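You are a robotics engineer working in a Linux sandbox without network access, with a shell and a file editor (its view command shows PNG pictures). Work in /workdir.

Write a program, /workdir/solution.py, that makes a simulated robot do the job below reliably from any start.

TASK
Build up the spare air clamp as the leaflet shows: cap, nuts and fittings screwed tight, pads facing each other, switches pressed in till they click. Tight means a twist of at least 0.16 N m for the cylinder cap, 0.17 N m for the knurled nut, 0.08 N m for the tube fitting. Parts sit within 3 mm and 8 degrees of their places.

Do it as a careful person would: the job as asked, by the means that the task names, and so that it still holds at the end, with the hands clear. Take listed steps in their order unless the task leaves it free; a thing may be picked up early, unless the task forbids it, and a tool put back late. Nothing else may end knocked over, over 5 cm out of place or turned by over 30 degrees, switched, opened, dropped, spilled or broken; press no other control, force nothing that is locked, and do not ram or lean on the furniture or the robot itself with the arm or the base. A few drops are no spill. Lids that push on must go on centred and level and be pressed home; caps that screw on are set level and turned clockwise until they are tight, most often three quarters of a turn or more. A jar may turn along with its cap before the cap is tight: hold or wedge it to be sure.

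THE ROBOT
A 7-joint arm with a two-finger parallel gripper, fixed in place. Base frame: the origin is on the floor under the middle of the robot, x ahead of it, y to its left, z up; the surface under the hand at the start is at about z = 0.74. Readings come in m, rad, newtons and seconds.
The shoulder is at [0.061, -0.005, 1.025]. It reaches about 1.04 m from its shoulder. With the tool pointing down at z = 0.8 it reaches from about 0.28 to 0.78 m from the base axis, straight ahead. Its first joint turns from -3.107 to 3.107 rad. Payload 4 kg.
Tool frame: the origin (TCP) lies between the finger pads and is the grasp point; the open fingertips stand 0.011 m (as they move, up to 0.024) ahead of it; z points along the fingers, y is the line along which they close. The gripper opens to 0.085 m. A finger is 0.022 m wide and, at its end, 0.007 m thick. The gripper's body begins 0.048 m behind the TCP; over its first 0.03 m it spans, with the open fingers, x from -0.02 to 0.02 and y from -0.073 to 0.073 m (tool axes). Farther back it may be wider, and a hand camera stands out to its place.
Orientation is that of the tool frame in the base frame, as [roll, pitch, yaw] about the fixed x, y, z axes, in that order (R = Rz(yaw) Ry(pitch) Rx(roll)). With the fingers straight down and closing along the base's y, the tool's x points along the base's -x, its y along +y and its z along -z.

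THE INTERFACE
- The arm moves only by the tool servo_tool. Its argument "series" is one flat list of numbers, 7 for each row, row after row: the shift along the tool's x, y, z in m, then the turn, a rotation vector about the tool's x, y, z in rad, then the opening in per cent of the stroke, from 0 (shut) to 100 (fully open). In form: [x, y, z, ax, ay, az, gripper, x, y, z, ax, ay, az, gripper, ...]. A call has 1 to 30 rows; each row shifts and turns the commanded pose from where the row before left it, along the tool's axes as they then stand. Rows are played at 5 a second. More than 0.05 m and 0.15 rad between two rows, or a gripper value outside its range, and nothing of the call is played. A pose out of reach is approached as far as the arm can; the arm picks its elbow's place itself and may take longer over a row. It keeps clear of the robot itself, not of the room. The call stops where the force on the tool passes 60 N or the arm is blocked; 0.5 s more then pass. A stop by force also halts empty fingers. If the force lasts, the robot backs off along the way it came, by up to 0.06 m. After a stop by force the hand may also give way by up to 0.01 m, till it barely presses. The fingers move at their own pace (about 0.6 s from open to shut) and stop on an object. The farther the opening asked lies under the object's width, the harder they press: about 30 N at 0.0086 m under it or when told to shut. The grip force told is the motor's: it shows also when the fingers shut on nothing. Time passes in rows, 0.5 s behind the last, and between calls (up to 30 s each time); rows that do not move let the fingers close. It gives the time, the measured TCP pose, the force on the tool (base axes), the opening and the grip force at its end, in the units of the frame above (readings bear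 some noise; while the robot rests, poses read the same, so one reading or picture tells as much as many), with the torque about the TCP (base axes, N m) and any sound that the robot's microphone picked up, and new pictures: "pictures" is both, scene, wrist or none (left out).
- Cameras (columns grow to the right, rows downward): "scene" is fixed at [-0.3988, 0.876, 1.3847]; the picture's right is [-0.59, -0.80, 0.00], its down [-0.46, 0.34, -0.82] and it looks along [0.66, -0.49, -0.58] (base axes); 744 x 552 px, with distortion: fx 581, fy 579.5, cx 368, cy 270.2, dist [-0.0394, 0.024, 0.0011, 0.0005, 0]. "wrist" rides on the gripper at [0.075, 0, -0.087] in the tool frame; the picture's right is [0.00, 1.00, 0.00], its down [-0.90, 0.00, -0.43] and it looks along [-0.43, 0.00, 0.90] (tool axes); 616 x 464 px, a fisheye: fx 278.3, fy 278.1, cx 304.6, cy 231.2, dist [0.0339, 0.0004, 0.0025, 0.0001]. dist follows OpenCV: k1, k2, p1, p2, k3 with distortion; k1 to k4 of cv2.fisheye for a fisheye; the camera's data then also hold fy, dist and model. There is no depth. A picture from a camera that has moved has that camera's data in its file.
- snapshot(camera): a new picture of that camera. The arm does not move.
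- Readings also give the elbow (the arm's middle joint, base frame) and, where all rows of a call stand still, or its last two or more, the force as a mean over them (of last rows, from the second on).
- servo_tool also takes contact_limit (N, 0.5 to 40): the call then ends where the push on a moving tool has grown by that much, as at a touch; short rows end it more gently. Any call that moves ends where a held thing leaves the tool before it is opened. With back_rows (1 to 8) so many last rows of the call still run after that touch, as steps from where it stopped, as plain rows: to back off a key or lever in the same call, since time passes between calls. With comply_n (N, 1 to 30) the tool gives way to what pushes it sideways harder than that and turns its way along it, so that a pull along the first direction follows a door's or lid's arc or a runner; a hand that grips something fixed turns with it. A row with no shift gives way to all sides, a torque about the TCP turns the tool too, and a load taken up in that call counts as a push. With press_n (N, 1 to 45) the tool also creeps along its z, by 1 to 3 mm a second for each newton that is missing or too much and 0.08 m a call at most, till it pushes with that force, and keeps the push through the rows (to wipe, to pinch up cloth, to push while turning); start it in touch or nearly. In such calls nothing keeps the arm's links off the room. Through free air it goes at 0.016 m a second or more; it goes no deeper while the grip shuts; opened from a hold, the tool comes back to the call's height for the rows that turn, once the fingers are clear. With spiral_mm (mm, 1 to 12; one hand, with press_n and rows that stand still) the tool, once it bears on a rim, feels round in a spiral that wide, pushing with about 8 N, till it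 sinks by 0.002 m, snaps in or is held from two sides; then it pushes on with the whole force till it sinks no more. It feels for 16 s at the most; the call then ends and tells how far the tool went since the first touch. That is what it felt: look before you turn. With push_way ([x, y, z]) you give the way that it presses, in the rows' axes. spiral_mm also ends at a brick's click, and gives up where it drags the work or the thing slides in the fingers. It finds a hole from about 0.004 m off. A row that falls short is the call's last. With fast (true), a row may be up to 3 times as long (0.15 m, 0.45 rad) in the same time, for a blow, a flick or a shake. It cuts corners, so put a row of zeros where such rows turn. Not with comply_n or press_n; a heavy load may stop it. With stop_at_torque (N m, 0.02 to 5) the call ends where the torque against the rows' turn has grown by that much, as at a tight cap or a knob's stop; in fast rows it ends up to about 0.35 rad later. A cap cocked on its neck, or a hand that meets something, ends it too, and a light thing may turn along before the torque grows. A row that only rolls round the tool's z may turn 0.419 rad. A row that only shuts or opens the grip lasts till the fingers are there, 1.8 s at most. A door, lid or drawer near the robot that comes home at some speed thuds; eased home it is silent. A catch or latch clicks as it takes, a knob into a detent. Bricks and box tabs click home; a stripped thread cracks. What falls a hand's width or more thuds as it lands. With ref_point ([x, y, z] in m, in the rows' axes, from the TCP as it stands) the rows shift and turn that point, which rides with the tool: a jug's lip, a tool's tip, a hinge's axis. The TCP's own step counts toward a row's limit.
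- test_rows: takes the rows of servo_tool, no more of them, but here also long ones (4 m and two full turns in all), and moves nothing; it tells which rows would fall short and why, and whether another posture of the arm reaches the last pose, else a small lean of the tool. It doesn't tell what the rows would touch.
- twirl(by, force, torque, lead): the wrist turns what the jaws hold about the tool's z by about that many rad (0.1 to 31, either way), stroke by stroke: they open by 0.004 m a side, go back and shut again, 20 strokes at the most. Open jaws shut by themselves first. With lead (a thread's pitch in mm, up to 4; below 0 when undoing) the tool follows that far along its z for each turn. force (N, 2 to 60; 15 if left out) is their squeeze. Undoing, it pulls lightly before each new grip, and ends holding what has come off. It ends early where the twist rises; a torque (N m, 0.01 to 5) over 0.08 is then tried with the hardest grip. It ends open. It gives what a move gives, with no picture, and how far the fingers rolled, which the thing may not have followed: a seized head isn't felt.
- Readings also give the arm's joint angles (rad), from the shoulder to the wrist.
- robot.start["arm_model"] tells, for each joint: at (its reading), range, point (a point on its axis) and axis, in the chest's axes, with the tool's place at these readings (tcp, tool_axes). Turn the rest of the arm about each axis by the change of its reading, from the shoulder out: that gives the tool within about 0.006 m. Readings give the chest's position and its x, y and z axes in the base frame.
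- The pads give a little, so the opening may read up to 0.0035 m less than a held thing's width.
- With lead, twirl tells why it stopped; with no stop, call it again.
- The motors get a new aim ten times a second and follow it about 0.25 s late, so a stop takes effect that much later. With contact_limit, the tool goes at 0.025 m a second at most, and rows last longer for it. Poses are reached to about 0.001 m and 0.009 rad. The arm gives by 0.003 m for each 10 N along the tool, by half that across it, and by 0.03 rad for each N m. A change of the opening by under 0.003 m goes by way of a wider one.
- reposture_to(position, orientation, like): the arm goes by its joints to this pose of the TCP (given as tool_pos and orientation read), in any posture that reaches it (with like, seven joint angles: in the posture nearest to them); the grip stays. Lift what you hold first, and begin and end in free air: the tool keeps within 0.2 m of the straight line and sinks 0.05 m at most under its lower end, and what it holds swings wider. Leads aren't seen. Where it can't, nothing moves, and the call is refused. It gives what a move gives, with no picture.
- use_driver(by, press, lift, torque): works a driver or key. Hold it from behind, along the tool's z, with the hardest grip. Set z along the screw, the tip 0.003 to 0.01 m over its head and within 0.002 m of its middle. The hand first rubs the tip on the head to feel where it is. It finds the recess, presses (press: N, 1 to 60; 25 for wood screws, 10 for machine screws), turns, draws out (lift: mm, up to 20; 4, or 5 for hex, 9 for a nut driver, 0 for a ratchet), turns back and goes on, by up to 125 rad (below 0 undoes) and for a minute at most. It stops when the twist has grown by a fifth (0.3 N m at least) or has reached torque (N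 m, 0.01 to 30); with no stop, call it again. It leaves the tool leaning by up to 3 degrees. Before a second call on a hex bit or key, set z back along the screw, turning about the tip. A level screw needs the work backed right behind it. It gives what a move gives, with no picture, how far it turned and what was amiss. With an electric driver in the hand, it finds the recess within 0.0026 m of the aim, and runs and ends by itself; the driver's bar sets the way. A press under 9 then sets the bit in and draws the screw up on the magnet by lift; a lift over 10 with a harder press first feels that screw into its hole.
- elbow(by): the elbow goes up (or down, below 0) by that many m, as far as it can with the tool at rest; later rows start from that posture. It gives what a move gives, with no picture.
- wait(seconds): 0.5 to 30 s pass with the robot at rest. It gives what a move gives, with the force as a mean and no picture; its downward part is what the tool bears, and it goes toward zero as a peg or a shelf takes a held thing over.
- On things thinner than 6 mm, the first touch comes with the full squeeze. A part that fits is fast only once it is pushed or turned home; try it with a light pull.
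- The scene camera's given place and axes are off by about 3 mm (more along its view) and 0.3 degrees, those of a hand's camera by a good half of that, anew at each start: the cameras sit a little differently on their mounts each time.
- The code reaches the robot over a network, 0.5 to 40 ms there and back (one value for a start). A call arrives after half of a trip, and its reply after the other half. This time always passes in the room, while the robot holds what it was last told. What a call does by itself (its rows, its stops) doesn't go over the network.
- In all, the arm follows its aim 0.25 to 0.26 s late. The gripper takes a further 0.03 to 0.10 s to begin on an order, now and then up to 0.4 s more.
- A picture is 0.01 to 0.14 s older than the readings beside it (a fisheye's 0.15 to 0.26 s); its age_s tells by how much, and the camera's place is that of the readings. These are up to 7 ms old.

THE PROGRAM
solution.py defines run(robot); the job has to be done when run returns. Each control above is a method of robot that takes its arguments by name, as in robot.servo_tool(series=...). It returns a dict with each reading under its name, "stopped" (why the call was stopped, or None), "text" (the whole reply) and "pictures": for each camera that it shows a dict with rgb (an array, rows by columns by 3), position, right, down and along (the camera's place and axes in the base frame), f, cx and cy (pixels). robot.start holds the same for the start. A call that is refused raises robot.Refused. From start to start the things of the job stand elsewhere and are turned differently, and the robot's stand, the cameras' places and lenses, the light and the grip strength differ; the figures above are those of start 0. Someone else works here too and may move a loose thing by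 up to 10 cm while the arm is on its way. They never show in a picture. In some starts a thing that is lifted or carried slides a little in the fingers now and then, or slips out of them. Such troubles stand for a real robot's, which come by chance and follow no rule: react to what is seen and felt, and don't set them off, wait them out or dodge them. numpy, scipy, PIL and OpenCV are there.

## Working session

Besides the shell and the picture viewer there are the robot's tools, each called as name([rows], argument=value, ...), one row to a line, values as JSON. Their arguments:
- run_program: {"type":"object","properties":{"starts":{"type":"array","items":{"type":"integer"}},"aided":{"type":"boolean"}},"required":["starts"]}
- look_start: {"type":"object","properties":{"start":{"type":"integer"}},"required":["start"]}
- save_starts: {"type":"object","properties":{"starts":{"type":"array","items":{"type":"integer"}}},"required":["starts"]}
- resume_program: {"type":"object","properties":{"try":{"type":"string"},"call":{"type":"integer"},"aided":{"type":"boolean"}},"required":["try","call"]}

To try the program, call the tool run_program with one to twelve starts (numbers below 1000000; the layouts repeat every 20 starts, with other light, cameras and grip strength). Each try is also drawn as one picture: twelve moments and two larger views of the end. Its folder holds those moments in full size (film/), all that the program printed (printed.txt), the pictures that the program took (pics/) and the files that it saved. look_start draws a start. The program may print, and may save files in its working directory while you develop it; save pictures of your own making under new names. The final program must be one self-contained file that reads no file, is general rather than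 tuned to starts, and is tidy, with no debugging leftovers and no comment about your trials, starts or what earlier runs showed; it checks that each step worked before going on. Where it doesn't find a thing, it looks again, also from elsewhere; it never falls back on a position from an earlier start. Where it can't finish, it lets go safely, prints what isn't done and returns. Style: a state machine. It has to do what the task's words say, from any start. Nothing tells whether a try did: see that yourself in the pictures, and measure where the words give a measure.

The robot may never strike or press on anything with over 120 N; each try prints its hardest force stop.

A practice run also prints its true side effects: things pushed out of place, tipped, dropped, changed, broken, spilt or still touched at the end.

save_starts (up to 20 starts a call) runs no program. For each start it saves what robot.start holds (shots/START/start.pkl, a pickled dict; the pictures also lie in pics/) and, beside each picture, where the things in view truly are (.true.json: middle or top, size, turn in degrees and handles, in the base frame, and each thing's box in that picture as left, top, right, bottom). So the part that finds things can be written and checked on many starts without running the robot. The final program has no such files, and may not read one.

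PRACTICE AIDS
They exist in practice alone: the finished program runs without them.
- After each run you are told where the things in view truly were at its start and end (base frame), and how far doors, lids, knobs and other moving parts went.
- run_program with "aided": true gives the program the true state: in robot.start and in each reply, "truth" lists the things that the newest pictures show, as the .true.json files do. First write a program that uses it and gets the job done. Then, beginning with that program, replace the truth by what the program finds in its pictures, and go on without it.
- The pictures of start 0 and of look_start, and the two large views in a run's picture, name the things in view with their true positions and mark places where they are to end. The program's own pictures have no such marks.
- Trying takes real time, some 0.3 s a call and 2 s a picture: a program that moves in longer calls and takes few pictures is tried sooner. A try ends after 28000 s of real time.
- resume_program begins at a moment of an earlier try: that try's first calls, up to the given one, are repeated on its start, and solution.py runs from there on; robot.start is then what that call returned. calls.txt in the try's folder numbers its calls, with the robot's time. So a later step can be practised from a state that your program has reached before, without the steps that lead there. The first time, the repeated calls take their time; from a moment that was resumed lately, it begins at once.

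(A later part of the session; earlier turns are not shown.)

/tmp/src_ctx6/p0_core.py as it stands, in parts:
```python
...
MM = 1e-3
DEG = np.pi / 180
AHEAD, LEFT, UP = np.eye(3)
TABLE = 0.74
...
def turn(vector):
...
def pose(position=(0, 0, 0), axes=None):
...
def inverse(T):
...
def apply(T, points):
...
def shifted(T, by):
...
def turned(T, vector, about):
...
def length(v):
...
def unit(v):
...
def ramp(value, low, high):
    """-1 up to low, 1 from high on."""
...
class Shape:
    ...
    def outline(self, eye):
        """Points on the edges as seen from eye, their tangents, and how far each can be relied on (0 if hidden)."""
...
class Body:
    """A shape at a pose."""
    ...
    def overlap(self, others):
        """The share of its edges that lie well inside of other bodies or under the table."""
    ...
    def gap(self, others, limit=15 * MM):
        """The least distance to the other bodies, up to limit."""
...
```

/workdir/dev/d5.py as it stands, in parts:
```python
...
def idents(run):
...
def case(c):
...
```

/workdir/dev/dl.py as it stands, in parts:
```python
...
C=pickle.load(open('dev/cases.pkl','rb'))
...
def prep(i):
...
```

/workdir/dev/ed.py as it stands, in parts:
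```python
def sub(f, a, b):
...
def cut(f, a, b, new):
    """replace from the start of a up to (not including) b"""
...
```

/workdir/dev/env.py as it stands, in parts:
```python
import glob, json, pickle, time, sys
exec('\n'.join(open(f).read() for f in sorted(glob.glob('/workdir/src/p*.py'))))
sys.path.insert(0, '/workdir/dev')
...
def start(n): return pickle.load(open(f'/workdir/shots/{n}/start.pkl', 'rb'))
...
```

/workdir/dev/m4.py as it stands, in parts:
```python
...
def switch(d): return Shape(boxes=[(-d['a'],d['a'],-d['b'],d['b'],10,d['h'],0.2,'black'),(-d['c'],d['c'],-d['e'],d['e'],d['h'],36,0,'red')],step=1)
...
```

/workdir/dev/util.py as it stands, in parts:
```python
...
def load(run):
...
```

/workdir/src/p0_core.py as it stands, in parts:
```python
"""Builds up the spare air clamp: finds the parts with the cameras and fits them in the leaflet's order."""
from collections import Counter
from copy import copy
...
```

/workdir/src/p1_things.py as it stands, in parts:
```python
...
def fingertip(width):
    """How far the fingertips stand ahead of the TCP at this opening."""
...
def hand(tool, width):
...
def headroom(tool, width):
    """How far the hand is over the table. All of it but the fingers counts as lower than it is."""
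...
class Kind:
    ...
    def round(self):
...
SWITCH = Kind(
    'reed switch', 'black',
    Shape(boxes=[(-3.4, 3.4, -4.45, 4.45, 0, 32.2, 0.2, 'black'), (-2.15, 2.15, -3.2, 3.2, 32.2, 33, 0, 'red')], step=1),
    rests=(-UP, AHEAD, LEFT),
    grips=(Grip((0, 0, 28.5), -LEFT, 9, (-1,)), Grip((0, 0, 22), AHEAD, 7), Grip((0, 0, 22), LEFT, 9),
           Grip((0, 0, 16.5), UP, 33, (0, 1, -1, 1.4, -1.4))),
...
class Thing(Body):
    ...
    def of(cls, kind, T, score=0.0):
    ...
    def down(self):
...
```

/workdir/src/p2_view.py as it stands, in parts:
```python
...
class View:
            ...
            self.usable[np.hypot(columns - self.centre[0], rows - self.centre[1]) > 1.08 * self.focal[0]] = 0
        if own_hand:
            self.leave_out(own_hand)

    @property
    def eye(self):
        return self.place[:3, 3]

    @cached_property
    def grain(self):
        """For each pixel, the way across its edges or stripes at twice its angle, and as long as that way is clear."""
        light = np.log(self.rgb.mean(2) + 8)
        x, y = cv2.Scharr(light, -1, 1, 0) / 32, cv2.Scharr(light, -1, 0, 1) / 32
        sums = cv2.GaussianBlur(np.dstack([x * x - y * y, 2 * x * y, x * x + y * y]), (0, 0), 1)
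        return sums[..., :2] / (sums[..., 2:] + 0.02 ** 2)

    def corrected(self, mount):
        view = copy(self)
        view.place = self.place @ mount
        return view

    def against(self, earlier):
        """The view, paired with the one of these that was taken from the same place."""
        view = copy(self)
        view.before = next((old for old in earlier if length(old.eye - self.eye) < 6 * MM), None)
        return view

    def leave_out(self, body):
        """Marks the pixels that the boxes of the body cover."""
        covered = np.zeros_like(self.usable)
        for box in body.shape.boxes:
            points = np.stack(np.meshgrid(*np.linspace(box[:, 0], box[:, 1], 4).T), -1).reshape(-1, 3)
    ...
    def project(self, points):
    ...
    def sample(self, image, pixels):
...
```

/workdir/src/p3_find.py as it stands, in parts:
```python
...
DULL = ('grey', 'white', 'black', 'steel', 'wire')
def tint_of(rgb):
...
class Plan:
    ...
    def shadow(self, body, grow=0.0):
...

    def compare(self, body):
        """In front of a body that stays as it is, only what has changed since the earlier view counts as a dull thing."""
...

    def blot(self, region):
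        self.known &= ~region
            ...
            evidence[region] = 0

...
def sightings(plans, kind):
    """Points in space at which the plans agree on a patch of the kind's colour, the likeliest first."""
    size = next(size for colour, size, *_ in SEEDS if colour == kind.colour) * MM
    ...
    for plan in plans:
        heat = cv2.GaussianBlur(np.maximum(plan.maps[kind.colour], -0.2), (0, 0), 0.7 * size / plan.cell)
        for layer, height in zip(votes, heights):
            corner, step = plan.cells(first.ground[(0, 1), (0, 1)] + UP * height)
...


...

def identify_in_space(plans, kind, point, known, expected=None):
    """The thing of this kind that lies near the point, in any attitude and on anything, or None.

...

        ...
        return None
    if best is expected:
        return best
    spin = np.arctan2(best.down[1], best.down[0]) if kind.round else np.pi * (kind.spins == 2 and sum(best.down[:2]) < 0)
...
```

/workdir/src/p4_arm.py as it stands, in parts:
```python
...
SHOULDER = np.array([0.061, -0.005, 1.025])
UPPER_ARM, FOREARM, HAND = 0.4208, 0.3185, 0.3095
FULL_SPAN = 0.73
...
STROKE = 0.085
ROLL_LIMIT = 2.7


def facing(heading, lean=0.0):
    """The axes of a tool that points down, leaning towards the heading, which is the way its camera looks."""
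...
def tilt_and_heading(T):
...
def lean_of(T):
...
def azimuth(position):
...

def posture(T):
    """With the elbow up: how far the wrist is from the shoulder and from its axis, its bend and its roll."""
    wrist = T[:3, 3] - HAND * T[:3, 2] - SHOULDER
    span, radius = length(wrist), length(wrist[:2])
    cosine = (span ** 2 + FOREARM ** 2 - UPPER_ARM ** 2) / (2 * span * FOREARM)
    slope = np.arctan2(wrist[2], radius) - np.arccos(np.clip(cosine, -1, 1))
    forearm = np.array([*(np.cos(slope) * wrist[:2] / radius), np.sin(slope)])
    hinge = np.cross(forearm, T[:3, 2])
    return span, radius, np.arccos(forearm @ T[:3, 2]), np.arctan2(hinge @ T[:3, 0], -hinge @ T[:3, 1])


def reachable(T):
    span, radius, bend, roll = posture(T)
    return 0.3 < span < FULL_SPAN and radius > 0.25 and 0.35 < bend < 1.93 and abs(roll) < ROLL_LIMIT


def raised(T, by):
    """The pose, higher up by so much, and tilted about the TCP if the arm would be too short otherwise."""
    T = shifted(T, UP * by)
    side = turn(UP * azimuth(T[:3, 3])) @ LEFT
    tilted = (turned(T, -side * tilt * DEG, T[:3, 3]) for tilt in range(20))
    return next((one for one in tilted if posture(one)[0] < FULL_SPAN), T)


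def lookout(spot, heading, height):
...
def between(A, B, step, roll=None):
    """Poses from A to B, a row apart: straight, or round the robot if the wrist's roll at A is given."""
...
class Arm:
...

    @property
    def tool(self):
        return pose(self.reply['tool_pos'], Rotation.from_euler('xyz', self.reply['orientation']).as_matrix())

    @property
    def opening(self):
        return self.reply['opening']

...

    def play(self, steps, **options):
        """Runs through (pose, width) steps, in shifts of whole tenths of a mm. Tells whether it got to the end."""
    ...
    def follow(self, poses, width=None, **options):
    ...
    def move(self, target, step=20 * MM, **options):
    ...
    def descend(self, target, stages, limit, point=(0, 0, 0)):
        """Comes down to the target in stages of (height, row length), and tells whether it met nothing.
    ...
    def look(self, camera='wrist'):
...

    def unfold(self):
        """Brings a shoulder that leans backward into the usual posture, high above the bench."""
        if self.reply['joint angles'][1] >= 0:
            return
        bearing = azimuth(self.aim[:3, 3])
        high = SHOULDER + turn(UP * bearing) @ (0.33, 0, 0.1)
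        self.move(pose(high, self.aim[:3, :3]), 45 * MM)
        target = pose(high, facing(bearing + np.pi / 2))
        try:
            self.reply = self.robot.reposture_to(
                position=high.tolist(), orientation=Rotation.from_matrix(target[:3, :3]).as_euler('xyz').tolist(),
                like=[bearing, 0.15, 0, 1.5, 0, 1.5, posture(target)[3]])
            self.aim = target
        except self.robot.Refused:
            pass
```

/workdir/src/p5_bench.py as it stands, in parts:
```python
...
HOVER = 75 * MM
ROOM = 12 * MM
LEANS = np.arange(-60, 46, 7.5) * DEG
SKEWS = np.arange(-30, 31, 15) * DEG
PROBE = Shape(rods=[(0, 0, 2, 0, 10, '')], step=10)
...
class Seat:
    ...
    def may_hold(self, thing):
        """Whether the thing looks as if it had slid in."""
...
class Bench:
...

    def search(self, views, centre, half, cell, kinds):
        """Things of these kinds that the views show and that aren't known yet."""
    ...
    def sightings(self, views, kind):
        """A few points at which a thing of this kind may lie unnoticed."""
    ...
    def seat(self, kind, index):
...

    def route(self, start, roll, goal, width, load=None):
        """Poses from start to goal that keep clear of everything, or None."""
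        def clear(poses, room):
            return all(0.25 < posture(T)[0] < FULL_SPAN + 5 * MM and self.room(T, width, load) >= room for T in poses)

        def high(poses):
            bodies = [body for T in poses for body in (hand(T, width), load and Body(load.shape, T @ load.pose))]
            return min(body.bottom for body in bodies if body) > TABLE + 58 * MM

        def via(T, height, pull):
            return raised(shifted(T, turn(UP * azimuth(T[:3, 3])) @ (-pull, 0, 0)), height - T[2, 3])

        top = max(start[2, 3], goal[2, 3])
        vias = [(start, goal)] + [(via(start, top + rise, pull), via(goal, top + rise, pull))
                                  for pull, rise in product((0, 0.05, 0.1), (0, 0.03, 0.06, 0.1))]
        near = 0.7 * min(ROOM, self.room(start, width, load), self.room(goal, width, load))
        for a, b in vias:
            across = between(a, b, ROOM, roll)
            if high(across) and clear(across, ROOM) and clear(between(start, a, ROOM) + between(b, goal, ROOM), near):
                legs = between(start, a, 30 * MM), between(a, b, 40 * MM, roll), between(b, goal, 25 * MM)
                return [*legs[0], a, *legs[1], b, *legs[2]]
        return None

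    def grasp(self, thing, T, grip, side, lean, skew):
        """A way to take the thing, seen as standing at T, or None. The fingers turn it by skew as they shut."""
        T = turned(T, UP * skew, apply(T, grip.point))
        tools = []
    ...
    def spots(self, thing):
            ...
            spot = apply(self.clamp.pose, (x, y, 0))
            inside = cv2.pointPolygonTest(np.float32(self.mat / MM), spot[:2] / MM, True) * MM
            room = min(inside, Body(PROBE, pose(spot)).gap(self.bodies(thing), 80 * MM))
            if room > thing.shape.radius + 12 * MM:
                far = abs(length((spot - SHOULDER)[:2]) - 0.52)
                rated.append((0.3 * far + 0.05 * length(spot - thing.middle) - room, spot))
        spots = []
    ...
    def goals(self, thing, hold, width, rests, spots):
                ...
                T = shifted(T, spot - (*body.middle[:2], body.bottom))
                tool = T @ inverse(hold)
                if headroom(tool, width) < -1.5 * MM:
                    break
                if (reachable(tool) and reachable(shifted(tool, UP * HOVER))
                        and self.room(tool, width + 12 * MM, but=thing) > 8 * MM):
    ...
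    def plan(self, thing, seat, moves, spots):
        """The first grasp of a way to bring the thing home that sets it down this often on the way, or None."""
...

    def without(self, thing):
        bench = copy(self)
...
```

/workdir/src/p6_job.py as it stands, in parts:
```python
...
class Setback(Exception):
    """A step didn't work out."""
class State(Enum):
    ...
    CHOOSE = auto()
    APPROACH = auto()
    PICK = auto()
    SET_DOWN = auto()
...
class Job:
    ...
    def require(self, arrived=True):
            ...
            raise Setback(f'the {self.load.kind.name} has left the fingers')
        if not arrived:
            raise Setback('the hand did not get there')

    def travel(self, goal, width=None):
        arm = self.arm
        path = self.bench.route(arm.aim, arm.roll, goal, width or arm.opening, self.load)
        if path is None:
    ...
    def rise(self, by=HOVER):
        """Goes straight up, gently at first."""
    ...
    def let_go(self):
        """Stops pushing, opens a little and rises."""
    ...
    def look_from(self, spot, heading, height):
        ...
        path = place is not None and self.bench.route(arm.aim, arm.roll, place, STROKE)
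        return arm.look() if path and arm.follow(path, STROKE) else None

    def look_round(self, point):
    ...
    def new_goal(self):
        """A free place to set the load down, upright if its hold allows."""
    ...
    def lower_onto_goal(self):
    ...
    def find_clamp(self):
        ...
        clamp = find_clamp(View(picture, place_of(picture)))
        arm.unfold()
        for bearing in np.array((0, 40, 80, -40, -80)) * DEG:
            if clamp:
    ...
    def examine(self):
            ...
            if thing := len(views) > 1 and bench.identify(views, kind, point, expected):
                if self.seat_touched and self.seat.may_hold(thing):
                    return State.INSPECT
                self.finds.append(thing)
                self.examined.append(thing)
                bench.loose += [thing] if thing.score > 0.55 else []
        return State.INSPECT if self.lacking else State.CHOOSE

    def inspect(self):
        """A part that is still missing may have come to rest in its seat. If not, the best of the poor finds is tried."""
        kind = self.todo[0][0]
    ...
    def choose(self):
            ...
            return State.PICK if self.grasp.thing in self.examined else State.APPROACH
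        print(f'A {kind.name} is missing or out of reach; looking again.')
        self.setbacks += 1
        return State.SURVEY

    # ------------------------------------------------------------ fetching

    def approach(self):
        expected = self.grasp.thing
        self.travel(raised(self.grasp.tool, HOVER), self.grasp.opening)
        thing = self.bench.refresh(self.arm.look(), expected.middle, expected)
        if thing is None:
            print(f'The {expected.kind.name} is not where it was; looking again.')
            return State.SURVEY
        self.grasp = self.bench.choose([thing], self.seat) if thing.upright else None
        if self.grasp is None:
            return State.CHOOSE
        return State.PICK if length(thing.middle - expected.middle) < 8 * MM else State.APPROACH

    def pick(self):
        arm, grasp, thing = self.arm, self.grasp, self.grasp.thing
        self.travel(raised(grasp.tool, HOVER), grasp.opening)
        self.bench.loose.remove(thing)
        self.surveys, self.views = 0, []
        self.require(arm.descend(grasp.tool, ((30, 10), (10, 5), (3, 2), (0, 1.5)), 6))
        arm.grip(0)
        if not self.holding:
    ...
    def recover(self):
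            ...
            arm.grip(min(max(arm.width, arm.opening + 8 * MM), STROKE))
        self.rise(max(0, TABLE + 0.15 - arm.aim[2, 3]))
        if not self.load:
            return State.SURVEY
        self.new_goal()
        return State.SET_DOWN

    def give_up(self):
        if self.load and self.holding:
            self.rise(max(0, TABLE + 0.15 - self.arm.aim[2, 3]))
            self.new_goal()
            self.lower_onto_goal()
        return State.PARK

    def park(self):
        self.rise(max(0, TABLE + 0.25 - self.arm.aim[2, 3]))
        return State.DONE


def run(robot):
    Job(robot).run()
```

```bash
cd /workdir; cat > /tmp/e5.py <<'E'
exec(open('/workdir/dev/ed.py').read())
# --- wrist
cut('p4_arm.py', "def posture(T):", "def raised(", '''def posture(T):
    """With the elbow up: how far the wrist is from the shoulder and from its axis, and its bend, roll and twist."""
    wrist = T[:3, 3] - HAND * T[:3, 2] - SHOULDER
    span, radius = length(wrist), length(wrist[:2])
    cosine = (span ** 2 + FOREARM ** 2 - UPPER_ARM ** 2) / (2 * span * FOREARM)
    slope = np.arctan2(wrist[2], radius) - np.arccos(np.clip(cosine, -1, 1))
    forearm = np.array([*(np.cos(slope) * wrist[:2] / radius), np.sin(slope)])
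    hinge = unit(np.cross(forearm, T[:3, 2]))
    return Posture(span, radius, np.arccos(forearm @ T[:3, 2]), np.arctan2(hinge @ T[:3, 0], -hinge @ T[:3, 1]),
                   np.arccos(np.clip(hinge @ unit(np.cross(UP, wrist)), -1, 1)))


def leeway(T):
    """How far the wrist is from poses in which it may straighten and then fold over the wrong way, in rad."""
    wrist = posture(T)
    return min(1.3 - wrist.twist, wrist.bend - 0.35 - lean_of(T) * (0.25 + 0.22 * abs(wrist.roll)))


def reachable(T):
    span, radius, bend, roll, _ = posture(T)
    return 0.3 < span < FULL_SPAN and radius > 0.25 and bend < 1.93 and abs(roll) < ROLL_LIMIT and leeway(T) > 0


''')
sub('p4_arm.py', "ROLL_LIMIT = 2.7\n", "ROLL_LIMIT = 2.7\nPosture = namedtuple('Posture', 'span radius bend roll twist')\n")
sub('p0_core.py', "from collections import Counter", "from collections import Counter, namedtuple")
import re,glob
for f in glob.glob('/workdir/src/p*.py'):
    s=open(f).read(); s=re.sub(r'(posture\([\w.]+\))\[0\]', r'\1.span', s); s=re.sub(r'(posture\([\w.]+\))\[3\]', r'\1.roll', s); open(f,'w').write(s)
sub('p4_arm.py', '''    def play(self, steps, **options):''', '''    @property
    def tangled(self):
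        """Whether the wrist is bent the wrong way, so that its joints aren't where posture tells."""
        *_, twist, bend, _ = self.reply['joint angles']
        return bend < 0.1 or abs(twist) > 2

    def play(self, steps, **options):''')
cut('p4_arm.py', "    def unfold(self):", None, '''    def unfold(self):
        """Brings a backward shoulder or a tangled wrist into the usual posture, high above the bench."""
        bearing = azimuth(self.aim[:3, 3])
        high = SHOULDER + turn(UP * bearing) @ (0.33, 0, 0.1)
        any(self.move(pose(high, self.aim[:3, :3]), 45 * MM) for _ in range(8))
        target = pose(high, facing(bearing + np.pi / 2))
        if self.aim[2, 3] < TABLE + 0.25:
            return
        try:
            self.reply = self.robot.reposture_to(
                position=high.tolist(), orientation=Rotation.from_matrix(target[:3, :3]).as_euler('xyz').tolist(),
                like=[bearing, 0.15, 0, 1.5, 0, 1.5, posture(target).roll])
            self.aim = target
        except self.robot.Refused:
            pass


''')
sub('p6_job.py', "        arm.unfold()\n", "        if arm.tangled or arm.reply['joint angles'][1] < 0:\n            arm.unfold()\n")
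cut('p5_bench.py', "    def route(self", "    def grasp(self", '''    def route(self, start, roll, goal, width, load=None):
        """Poses from start to goal that keep clear of everything, or None."""
        def clear(poses, room):
            return (all(0.25 < posture(T).span < FULL_SPAN + 5 * MM and leeway(T) > least for T in poses)
                    and all(self.room(T, width, load) >= room for T in poses))

        def high(poses):
            bodies = [body for T in poses for body in (hand(T, width), load and Body(load.shape, T @ load.pose))]
            return min(body.bottom for body in bodies if body) > TABLE + 58 * MM

        def via(T, height, pull, plumb):
            T = turned(T, -tilt_and_heading(T)[0] * plumb, T[:3, 3])
            return raised(shifted(T, turn(UP * azimuth(T[:3, 3])) @ (-pull, 0, 0)), height - T[2, 3])

        top, least = max(start[2, 3], goal[2, 3]), min(0, leeway(start), leeway(goal)) - 0.05
        vias = [(start, goal)] + [(via(start, top + rise, *way), via(goal, top + rise, *way))
                                  for *way, rise in product((0, 0.05, 0.1), (0, 1), (0, 0.03, 0.06, 0.1))]
        near = 0.7 * min(ROOM, self.room(start, width, load), self.room(goal, width, load))
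        for a, b in vias:
            across = between(a, b, ROOM, roll)
            if high(across) and clear(across, ROOM) and clear(between(start, a, ROOM) + between(b, goal, ROOM), near):
                legs = between(start, a, 30 * MM), between(a, b, 40 * MM, roll), between(b, goal, 25 * MM)
                return [*legs[0], a, *legs[1], b, *legs[2]]
        return None

''')
sub('p6_job.py', '''        if not arrived:
            raise Setback('the hand did not get there')
''', '''        if not arrived or self.arm.tangled:
            raise Setback('the arm did not get there as planned')
''')
sub('p6_job.py', '''        return arm.look() if path and arm.follow(path, STROKE) else None
''', '''        arrived = path and arm.follow(path, STROKE)
        self.require()
        return arm.look() if arrived else None
''')
sub('p6_job.py', '''        self.rise(max(0, TABLE + 0.15 - arm.aim[2, 3]))
        if not self.load:
''', '''        self.rise(max(0, TABLE + 0.15 - arm.aim[2, 3]))
        if arm.tangled:
            arm.unfold()
        if not self.load:
''')
cut('p6_job.py', "    def give_up(self):", "    def park", '''    def give_up(self):
        """Sets down what the hand holds: in a free place, or else on whatever lies below."""
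        if self.load and self.holding:
            try:
                self.rise(max(0, TABLE + 0.15 - self.arm.aim[2, 3]))
                self.new_goal()
                self.lower_onto_goal()
            except Setback:
                self.arm.shift(UP * (TABLE - self.arm.aim[2, 3]), 4 * MM, contact_limit=3)
                self.let_go()
        return State.PARK

''')
# --- goals with a small fall
sub('p5_bench.py', '''                tool = T @ inverse(hold)
                if headroom(tool, width) < -1.5 * MM:
                    break
''', '''                fall = -1.5 * MM - headroom(T @ inverse(hold), width)
                if fall > (0 if down[2] < -0.9 else 6 * MM):
                    break
                T = shifted(T, UP * max(fall, 0))
                tool = T @ inverse(hold)
''')
# --- drag
sub('p5_bench.py', '''    def without(self, thing):''', '''    def drag(self, thing):
        """A way to draw the thing into the open under the shut fingertips: the tool's first pose and its shift, or None."""
        others, corners = self.bodies(thing), apply(thing.pose, thing.shape.corners)
        top = corners[:, 2].max()
        crest = np.array([*corners[corners[:, 2] > top - 2 * MM, :2].mean(0), top])
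        rated = []
        for way in [turn(UP * angle) @ AHEAD for angle in np.arange(0, 360, 22.5) * DEG]:
            path = [Body(thing.shape, shifted(thing.pose, way * DRAG * u + UP * 1 * MM)) for u in np.linspace(0, 1, 9)]
            if max(body.overlap(others) for body in path) <= path[0].overlap(others) and self.inside(path[-1].middle) > 25 * MM:
                rated.append((path[-1].gap(others, 40 * MM) - 0.1 * abs(posture_cost(path[-1].middle)), way))
        for _, way in sorted(rated, key=lambda pair: -pair[0]):
            for lean, ahead, quarter in product((0, -20, 20), (0, 6, 9.5), range(4)):
                axes = facing(np.arctan2(way[1], way[0]) + quarter * np.pi / 2, lean * DEG)
                tool = pose(crest + way * ahead * MM, axes) @ pose((-9 * MM * np.sign(lean), 0, -fingertip(0)))
                tools = [shifted(tool, way * DRAG * u) for u in np.linspace(0, 1, 4)]
                if (ahead < (10 if quarter % 2 == lean == 0 else 7)
                        and all(reachable(T) and self.room(T, 0, but=thing) > 1.5 * MM for T in tools)):
                    return tool, way * DRAG
        return None

    def without(self, thing):''')
sub('p5_bench.py', "0.1 * abs(posture_cost(path[-1].middle))", "0.3 * remoteness(path[-1].middle)")
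sub('p5_bench.py', '''            inside = cv2.pointPolygonTest(np.float32(self.mat / MM), spot[:2] / MM, True) * MM
            room = min(inside, Body''', '''            room = min(self.inside(spot), Body''')
sub('p5_bench.py', '''                far = abs(length((spot - SHOULDER)[:2]) - 0.52)
                rated.append((0.3 * far + 0.05''', '''                rated.append((0.3 * remoteness(spot) + 0.05''')
sub('p5_bench.py', '''    def search(self, views''', '''    def inside(self, point):
        """How far the point is inside of the mat's outline."""
        return cv2.pointPolygonTest(np.float32(self.mat / MM), point[:2] / MM, True) * MM

    def search(self, views''')
sub('p5_bench.py', "ROOM = 12 * MM\n", "ROOM = 12 * MM\nDRAG = 35 * MM\n")
sub('p4_arm.py', "def posture(T):", '''def remoteness(position):
    """How far a place on the table is from where the arm is most nimble."""
    return abs(length((position - SHOULDER)[:2]) - 0.52)


def posture(T):''')
sub('p6_job.py', "    APPROACH = auto()\n", "    DRAG = auto()\n    APPROACH = auto()\n")
sub('p6_job.py', '''        print(f'A {kind.name} is missing or out of reach; looking again.')
        self.setbacks += 1
        return State.SURVEY
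''', '''        self.setbacks += 1
        if self.lacking:
            print(f'A {kind.name} is missing; looking again.')
            return State.SURVEY
        self.doubtful = (urgent or things)[:1]
        return State.DRAG if self.doubtful[0] in self.examined else State.EXAMINE

    def drag(self):
        """Draws a part that the fingers can't get round into the open."""
        arm, bench, thing = self.arm, self.bench, self.doubtful[0]
        way = bench.drag(thing)
        if way is None:
            raise Setback(f'the {thing.kind.name} is out of reach')
        tool, shift = way
        self.travel(raised(tool, HOVER), 0)
        bench.loose.remove(thing)
        self.surveys, self.views = 0, []
        self.require(arm.descend(tool, ((30, 10), (6, 4)), 4))
        arm.shift(-UP * 9 * MM, 1.2 * MM, contact_limit=3)
        arm.shift(shift, 3 * MM, press_n=5)
        arm.aim = arm.tool
        self.require(self.rise())
        return State.SURVEY
''')
sub('p6_job.py', "self.bench.route(arm.aim, arm.roll, goal, width or arm.opening, self.load)", "self.bench.route(arm.aim, arm.roll, goal, max(width or 0, arm.opening), self.load)")
sub('p6_job.py', '''                if self.seat_touched and self.seat.may_hold(thing):
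                    return State.INSPECT
                self.finds.append(thing)
                self.examined.append(thing)
                bench.loose += [thing] if thing.score > 0.55 else []
''', '''                self.finds.append(thing)
                self.examined.append(thing)
                if self.seat.may_hold(thing):
                    self.seat_touched = True
                    return State.INSPECT
                bench.loose += [thing] if thing.score > (0.4 if expected else 0.55) else []
''')
# --- finding
cut('p3_find.py', "    def compare(self, body):", "    def blot(", '''    @cached_property
    def change(self):
        """The evidence that something has changed since the earlier view."""
        now, then = (np.log(cv2.GaussianBlur(view.sample(view.rgb, view.project(self.ground)), (0, 0), 0.6) + 8)
                     for view in (self.view, self.view.before))
        now -= np.median((now - then)[self.known], 0) if self.known.any() else 0
        change = length(now - np.clip(now, cv2.erode(then, None), cv2.dilate(then, None)))
        return ramp(cv2.morphologyEx(change, cv2.MORPH_CLOSE, np.ones((round(7 * MM / self.cell),) * 2)), 0.02, 0.2)

    def compare(self, body):
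        """In front of a body that stays as it is, only what has changed counts as a dull thing."""
        near = np.nonzero(self.shadow(body, 2.5 * MM))
        for name, evidence in self.maps.items():
            evidence[near] = np.clip(evidence[near], -0.3, np.maximum(self.change[near], -0.3) if name in DULL else 1)

''')
sub('p3_find.py', '''        heat = cv2.GaussianBlur(np.maximum(plan.maps[kind.colour], -0.2), (0, 0), 0.7 * size / plan.cell)
''', '''        evidence = np.max([plan.maps[colour] for colour in kind.shape.colours], 0)
        evidence = np.minimum(evidence, plan.change + 1) if plan.view.before else evidence
        heat = cv2.GaussianBlur(np.maximum(evidence, -0.2), (0, 0), 0.7 * size / plan.cell)
''')
sub('p3_find.py', "agree on a patch of the kind's colour,", "agree on a new patch of the kind's colours,")
sub('p3_find.py', '''def identify_in_space(''', '''def red_end_on_top(views, switch):
    """The switch as it is or turned end for end, whichever has more red about its tip."""
    def redness(thing):
        tips = apply(thing.pose, np.array(list(product((-2, 0, 2), (-2, 0, 2), (32, 33, 34)))) * MM)
        tints = [tint_of(view.sample(view.rgb, view.project(tips)[None]))[0] for view in views]
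        return sum((tint[:, 0] + np.minimum(tint[:, 1], 0)).max() for tint in tints)

    other = Thing.of(SWITCH, turned(switch.pose, np.pi * switch.pose[:3, 1], switch.middle), switch.score)
    return max(switch, other, key=redness)


def identify_in_space(''')
sub('p3_find.py', '''    if best is expected:
''', '''    best = red_end_on_top(views, best) if kind is SWITCH else best
    if best is expected:
''')
E
python3 /tmp/e5.py; grep -n "posture(.*)\[" src/*.py; cat > /tmp/q5.py <<'E'
exec(open('/workdir/dev/d5.py').read())
for run in ('024_start1','024_start3','024_start13','024_start8'):
    seen=set()
    for c in idents(run):
        if not c['survey'] or c['survey'][0] in seen: continue
        seen.add(c['survey'][0]); b,kind,pt,close,sv,tr=case(c)
        lost=[t for t in tr if all(length(x.middle-t['centre'])>0.006 for x in b.bodies())]
        if not lost or len(sv)!=6: continue
        S=b.sightings(sv,kind); t=lost[0]
        k=next((k for k in range(len(S)) if any(length(S[k]-t['centre'])<kind.shape.radius+0.008 for t in lost)),None)
        if k!=0: print(run,c['line'],kind.name,k,len(S),t['tilt'],(apply(inverse(b.clamp.pose),t['centre'])*1000).round(),[(apply(inverse(b.clamp.pose),s)*1000).round().tolist() for s in S])
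        else: print('.',end='')
E
cat > /tmp/q6.py <<'E'
exec(open('/workdir/dev/dl.py').read())
for i in range(89):
    if C[i]['t']['centre'][2]<0.7: continue
    c,views,b,kind,p=prep(i); S=b.sightings(views,kind)
    k=next((k for k in range(len(S)) if length(S[k]-p)<kind.shape.radius+0.008),None)
    if k!=0: print(i,kind.name,k,len(S),c['t']['tilt'],(apply(inverse(b.clamp.pose),p)*1000).round(),[(apply(inverse(b.clamp.pose),s)*1000).round().tolist() for s in S])
E
(timeout 570 python3 /tmp/q5.py > /tmp/o1 2>&1 & timeout 570 python3 /tmp/q6.py > /tmp/o2 2>&1; wait); cat /tmp/o1; echo; cat /tmp/o2
```

```text
.................024_start13 60 piston 1 2 0 [-121.   55.   25.] [[-16.0, 99.0, 106.0], [-109.0, 45.0, 4.0]]
..024_start13 339 jaw 1 3 0 [-193.  314.   27.] [[21.0, 25.0, 52.0], [-179.0, 307.0, 4.0], [-49.0, -41.0, 4.0]]
.........
9 jaw None 3 90 [122. 158.  28.] [[118.0, 92.0, 4.0], [-19.0, 11.0, 58.0], [16.0, -4.0, 70.0]]
10 tube fitting 1 3 90 [ -68. -161.    9.] [[9.0, -23.0, 76.0], [-68.0, -149.0, 10.0], [114.0, 93.0, 4.0]]
11 tube fitting None 3 90 [-54. -22.  39.] [[12.0, -23.0, 70.0], [-68.0, -149.0, 10.0], [115.0, 92.0, 4.0]]
20 grip pad 1 3 0 [ -28. -133.   19.] [[87.0, -34.0, 4.0], [-27.0, -130.0, 22.0], [-21.0, -64.0, 106.0]]
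21 tube fitting 2 3 66 [-95.  24.  11.] [[87.0, -34.0, 4.0], [-25.0, -126.0, 16.0], [-85.0, 20.0, 22.0]]
23 reed switch 2 3 90 [  46. -199.    3.] [[-95.0, 2.0, 10.0], [49.0, 34.0, 46.0], [51.0, -198.0, 4.0]]
29 tube fitting None 3 90 [-55.  42.  38.] [[-9.0, 28.0, 64.0], [-73.0, 112.0, 10.0], [17.0, 86.0, 46.0]]
30 tube fitting 1 3 90 [-114.  -97.    9.] [[-9.0, 28.0, 64.0], [-105.0, -98.0, 4.0], [107.0, 26.0, 34.0]]
31 reed switch 1 3 90 [-13. -22.  52.] [[-69.0, 64.0, 58.0], [-21.0, -20.0, 52.0], [77.0, 26.0, 16.0]]
38 jaw 1 3 0 [ 77. 135.  27.] [[-95.0, 73.0, 16.0], [62.0, 126.0, 40.0], [25.0, 4.0, 46.0]]
40 knurled nut 1 3 90 [158. -53.  12.] [[-160.0, 34.0, 10.0], [155.0, -55.0, 10.0], [-114.0, -30.0, 100.0]]
41 knurled nut 2 3 0 [ 112. -267.    7.] [[-160.0, 34.0, 10.0], [158.0, -55.0, 4.0], [113.0, -267.0, 10.0]]
43 tube fitting 2 3 90 [ -33. -149.    9.] [[9.0, 9.0, 70.0], [158.0, -55.0, 4.0], [-34.0, -137.0, 10.0]]
44 tube fitting 2 3 90 [-65. -33.  39.] [[8.0, 10.0, 70.0], [158.0, -55.0, 4.0], [-64.0, -20.0, 40.0]]
55 knurled nut 1 3 0 [-101. -133.    7.] [[-18.0, 86.0, 64.0], [-101.0, -130.0, 10.0], [-57.0, -35.0, 106.0]]
58 tube fitting 1 3 90 [ -11. -204.    9.] [[-16.0, 91.0, 64.0], [-4.0, -195.0, 10.0], [22.0, -24.0, 52.0]]
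61 spring 1 3 0 [ 0.  4. 33.] [[-23.0, 30.0, 94.0], [-3.0, 4.0, 28.0], [-162.0, 106.0, 94.0]]
63 jaw 1 2 0 [  4. 272.  27.] [[-8.0, 25.0, 52.0], [22.0, 259.0, 46.0]]
67 spring 1 3 40 [147.  37.  12.] [[-137.0, -6.0, 22.0], [145.0, 40.0, 10.0], [13.0, 2.0, 64.0]]
70 jaw 1 3 0 [ 79. 235.  27.] [[71.0, 180.0, 4.0], [79.0, 254.0, 4.0], [21.0, 20.0, 52.0]]
84 grip pad 1 2 90 [  99. -243.    6.] [[-21.0, -62.0, 64.0], [99.0, -244.0, 10.0]]
85 grip pad 1 2 90 [  26. -288.    6.] [[-21.0, -62.0, 64.0], [27.0, -288.0, 10.0]]
86 tube fitting 1 3 90 [  -2. -119.    8.] [[-21.0, -58.0, 70.0], [3.0, -132.0, 10.0], [23.0, -24.0, 52.0]]
87 tube fitting 1 3 90 [-134.  -93.    9.] [[-21.0, -66.0, 64.0], [-133.0, -80.0, 10.0], [23.0, -24.0, 52.0]]
```

```bash
cd /workdir; ls; wc -l src/*; cat mk.sh; ls dev runs | head -150
```

```text
dev
mk.sh
pics
runs
shots
show.sh
solution.py
src
start0
sum.sh
sum2.sh
sum3.sh
v
  217 src/p0_core.py
  192 src/p1_things.py
  227 src/p2_view.py
  404 src/p3_find.py
  203 src/p4_arm.py
  319 src/p5_bench.py
  448 src/p6_job.py
 2010 total
#!/bin/bash
cd /workdir; if [ "$1" = final ]; then cat src/p*.py > solution.py; else cat src/p*.py dev/h.py $1 > solution.py; fi; python3 -c "import ast;ast.parse(open('/workdir/solution.py').read())"
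dev:
a1.py
arm0.py
base.py
c1.py
calib.pkl
cases.pkl
clamps.pkl
core.py
d1.py
d2.py
d3.py
d4.py
d5.py
dl.py
e1.py
e10.py
e2.py
e3.py
e4.py
e5.py
e6.py
e7.py
e8.py
e9.py
ed.py
env.py
fit0.pkl
fit1.pkl
fit10.pkl
fit11.pkl
fit12.pkl
fit13.pkl
fit14.pkl
fit17.pkl
fit18.pkl
fit19.pkl
fit2.pkl
fit21.pkl
fit22.pkl
fit23.pkl
fit24.pkl
fit25.pkl
fit26.pkl
fit27.pkl
fit28.pkl
fit30.pkl
fit31.pkl
fit32.pkl
fit34.pkl
fit35.pkl
fit36.pkl
fit37.pkl
fit39.pkl
fit4.pkl
fit40.pkl
fit44.pkl
fit45.pkl
fit48.pkl
fit5.pkl
fit51.pkl
fit52.pkl
fit54.pkl
fit59.pkl
fit6.pkl
fit60.pkl
fit62.pkl
fit65.pkl
fit67.pkl
fit69.pkl
fit71.pkl
fit72.pkl
fit73.pkl
fit74.pkl
fit76.pkl
fit77.pkl
fit79.pkl
fit83.pkl
fit84.pkl
fit85.pkl
fit87.pkl
fit88.pkl
fix004.pkl
fix006.pkl
fix19.pkl
h.py
lab.py
leaflets.pkl
m2.py
m3.py
m4.py
m5.py
measure.py
p1.py
prof.py
s1.py
s2.py
t1.py
t10.py
t11.py
t12.py
t13.py
t14.py
t15.py
t16.py
t17.py
t18.py
t2.py
t3.py
t4.py
t5.py
t6.py
t7.py
t8.py
t9.py
tq.py
util.py

runs:
002_start9
003_start19
004_start19
005_start0
005_start19
005_start4
005_start5
006_start19
007_start19
008_start19
009_start19
010_start19
011_start19
012_start19
013_start19
014_start19
015_start19
016_start19
017_start0
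017_start1
017_start10
017_start11
017_start2
017_start3
017_start4
017_start5
017_start6
017_start7
017_start8
017_start9
018_start12
```

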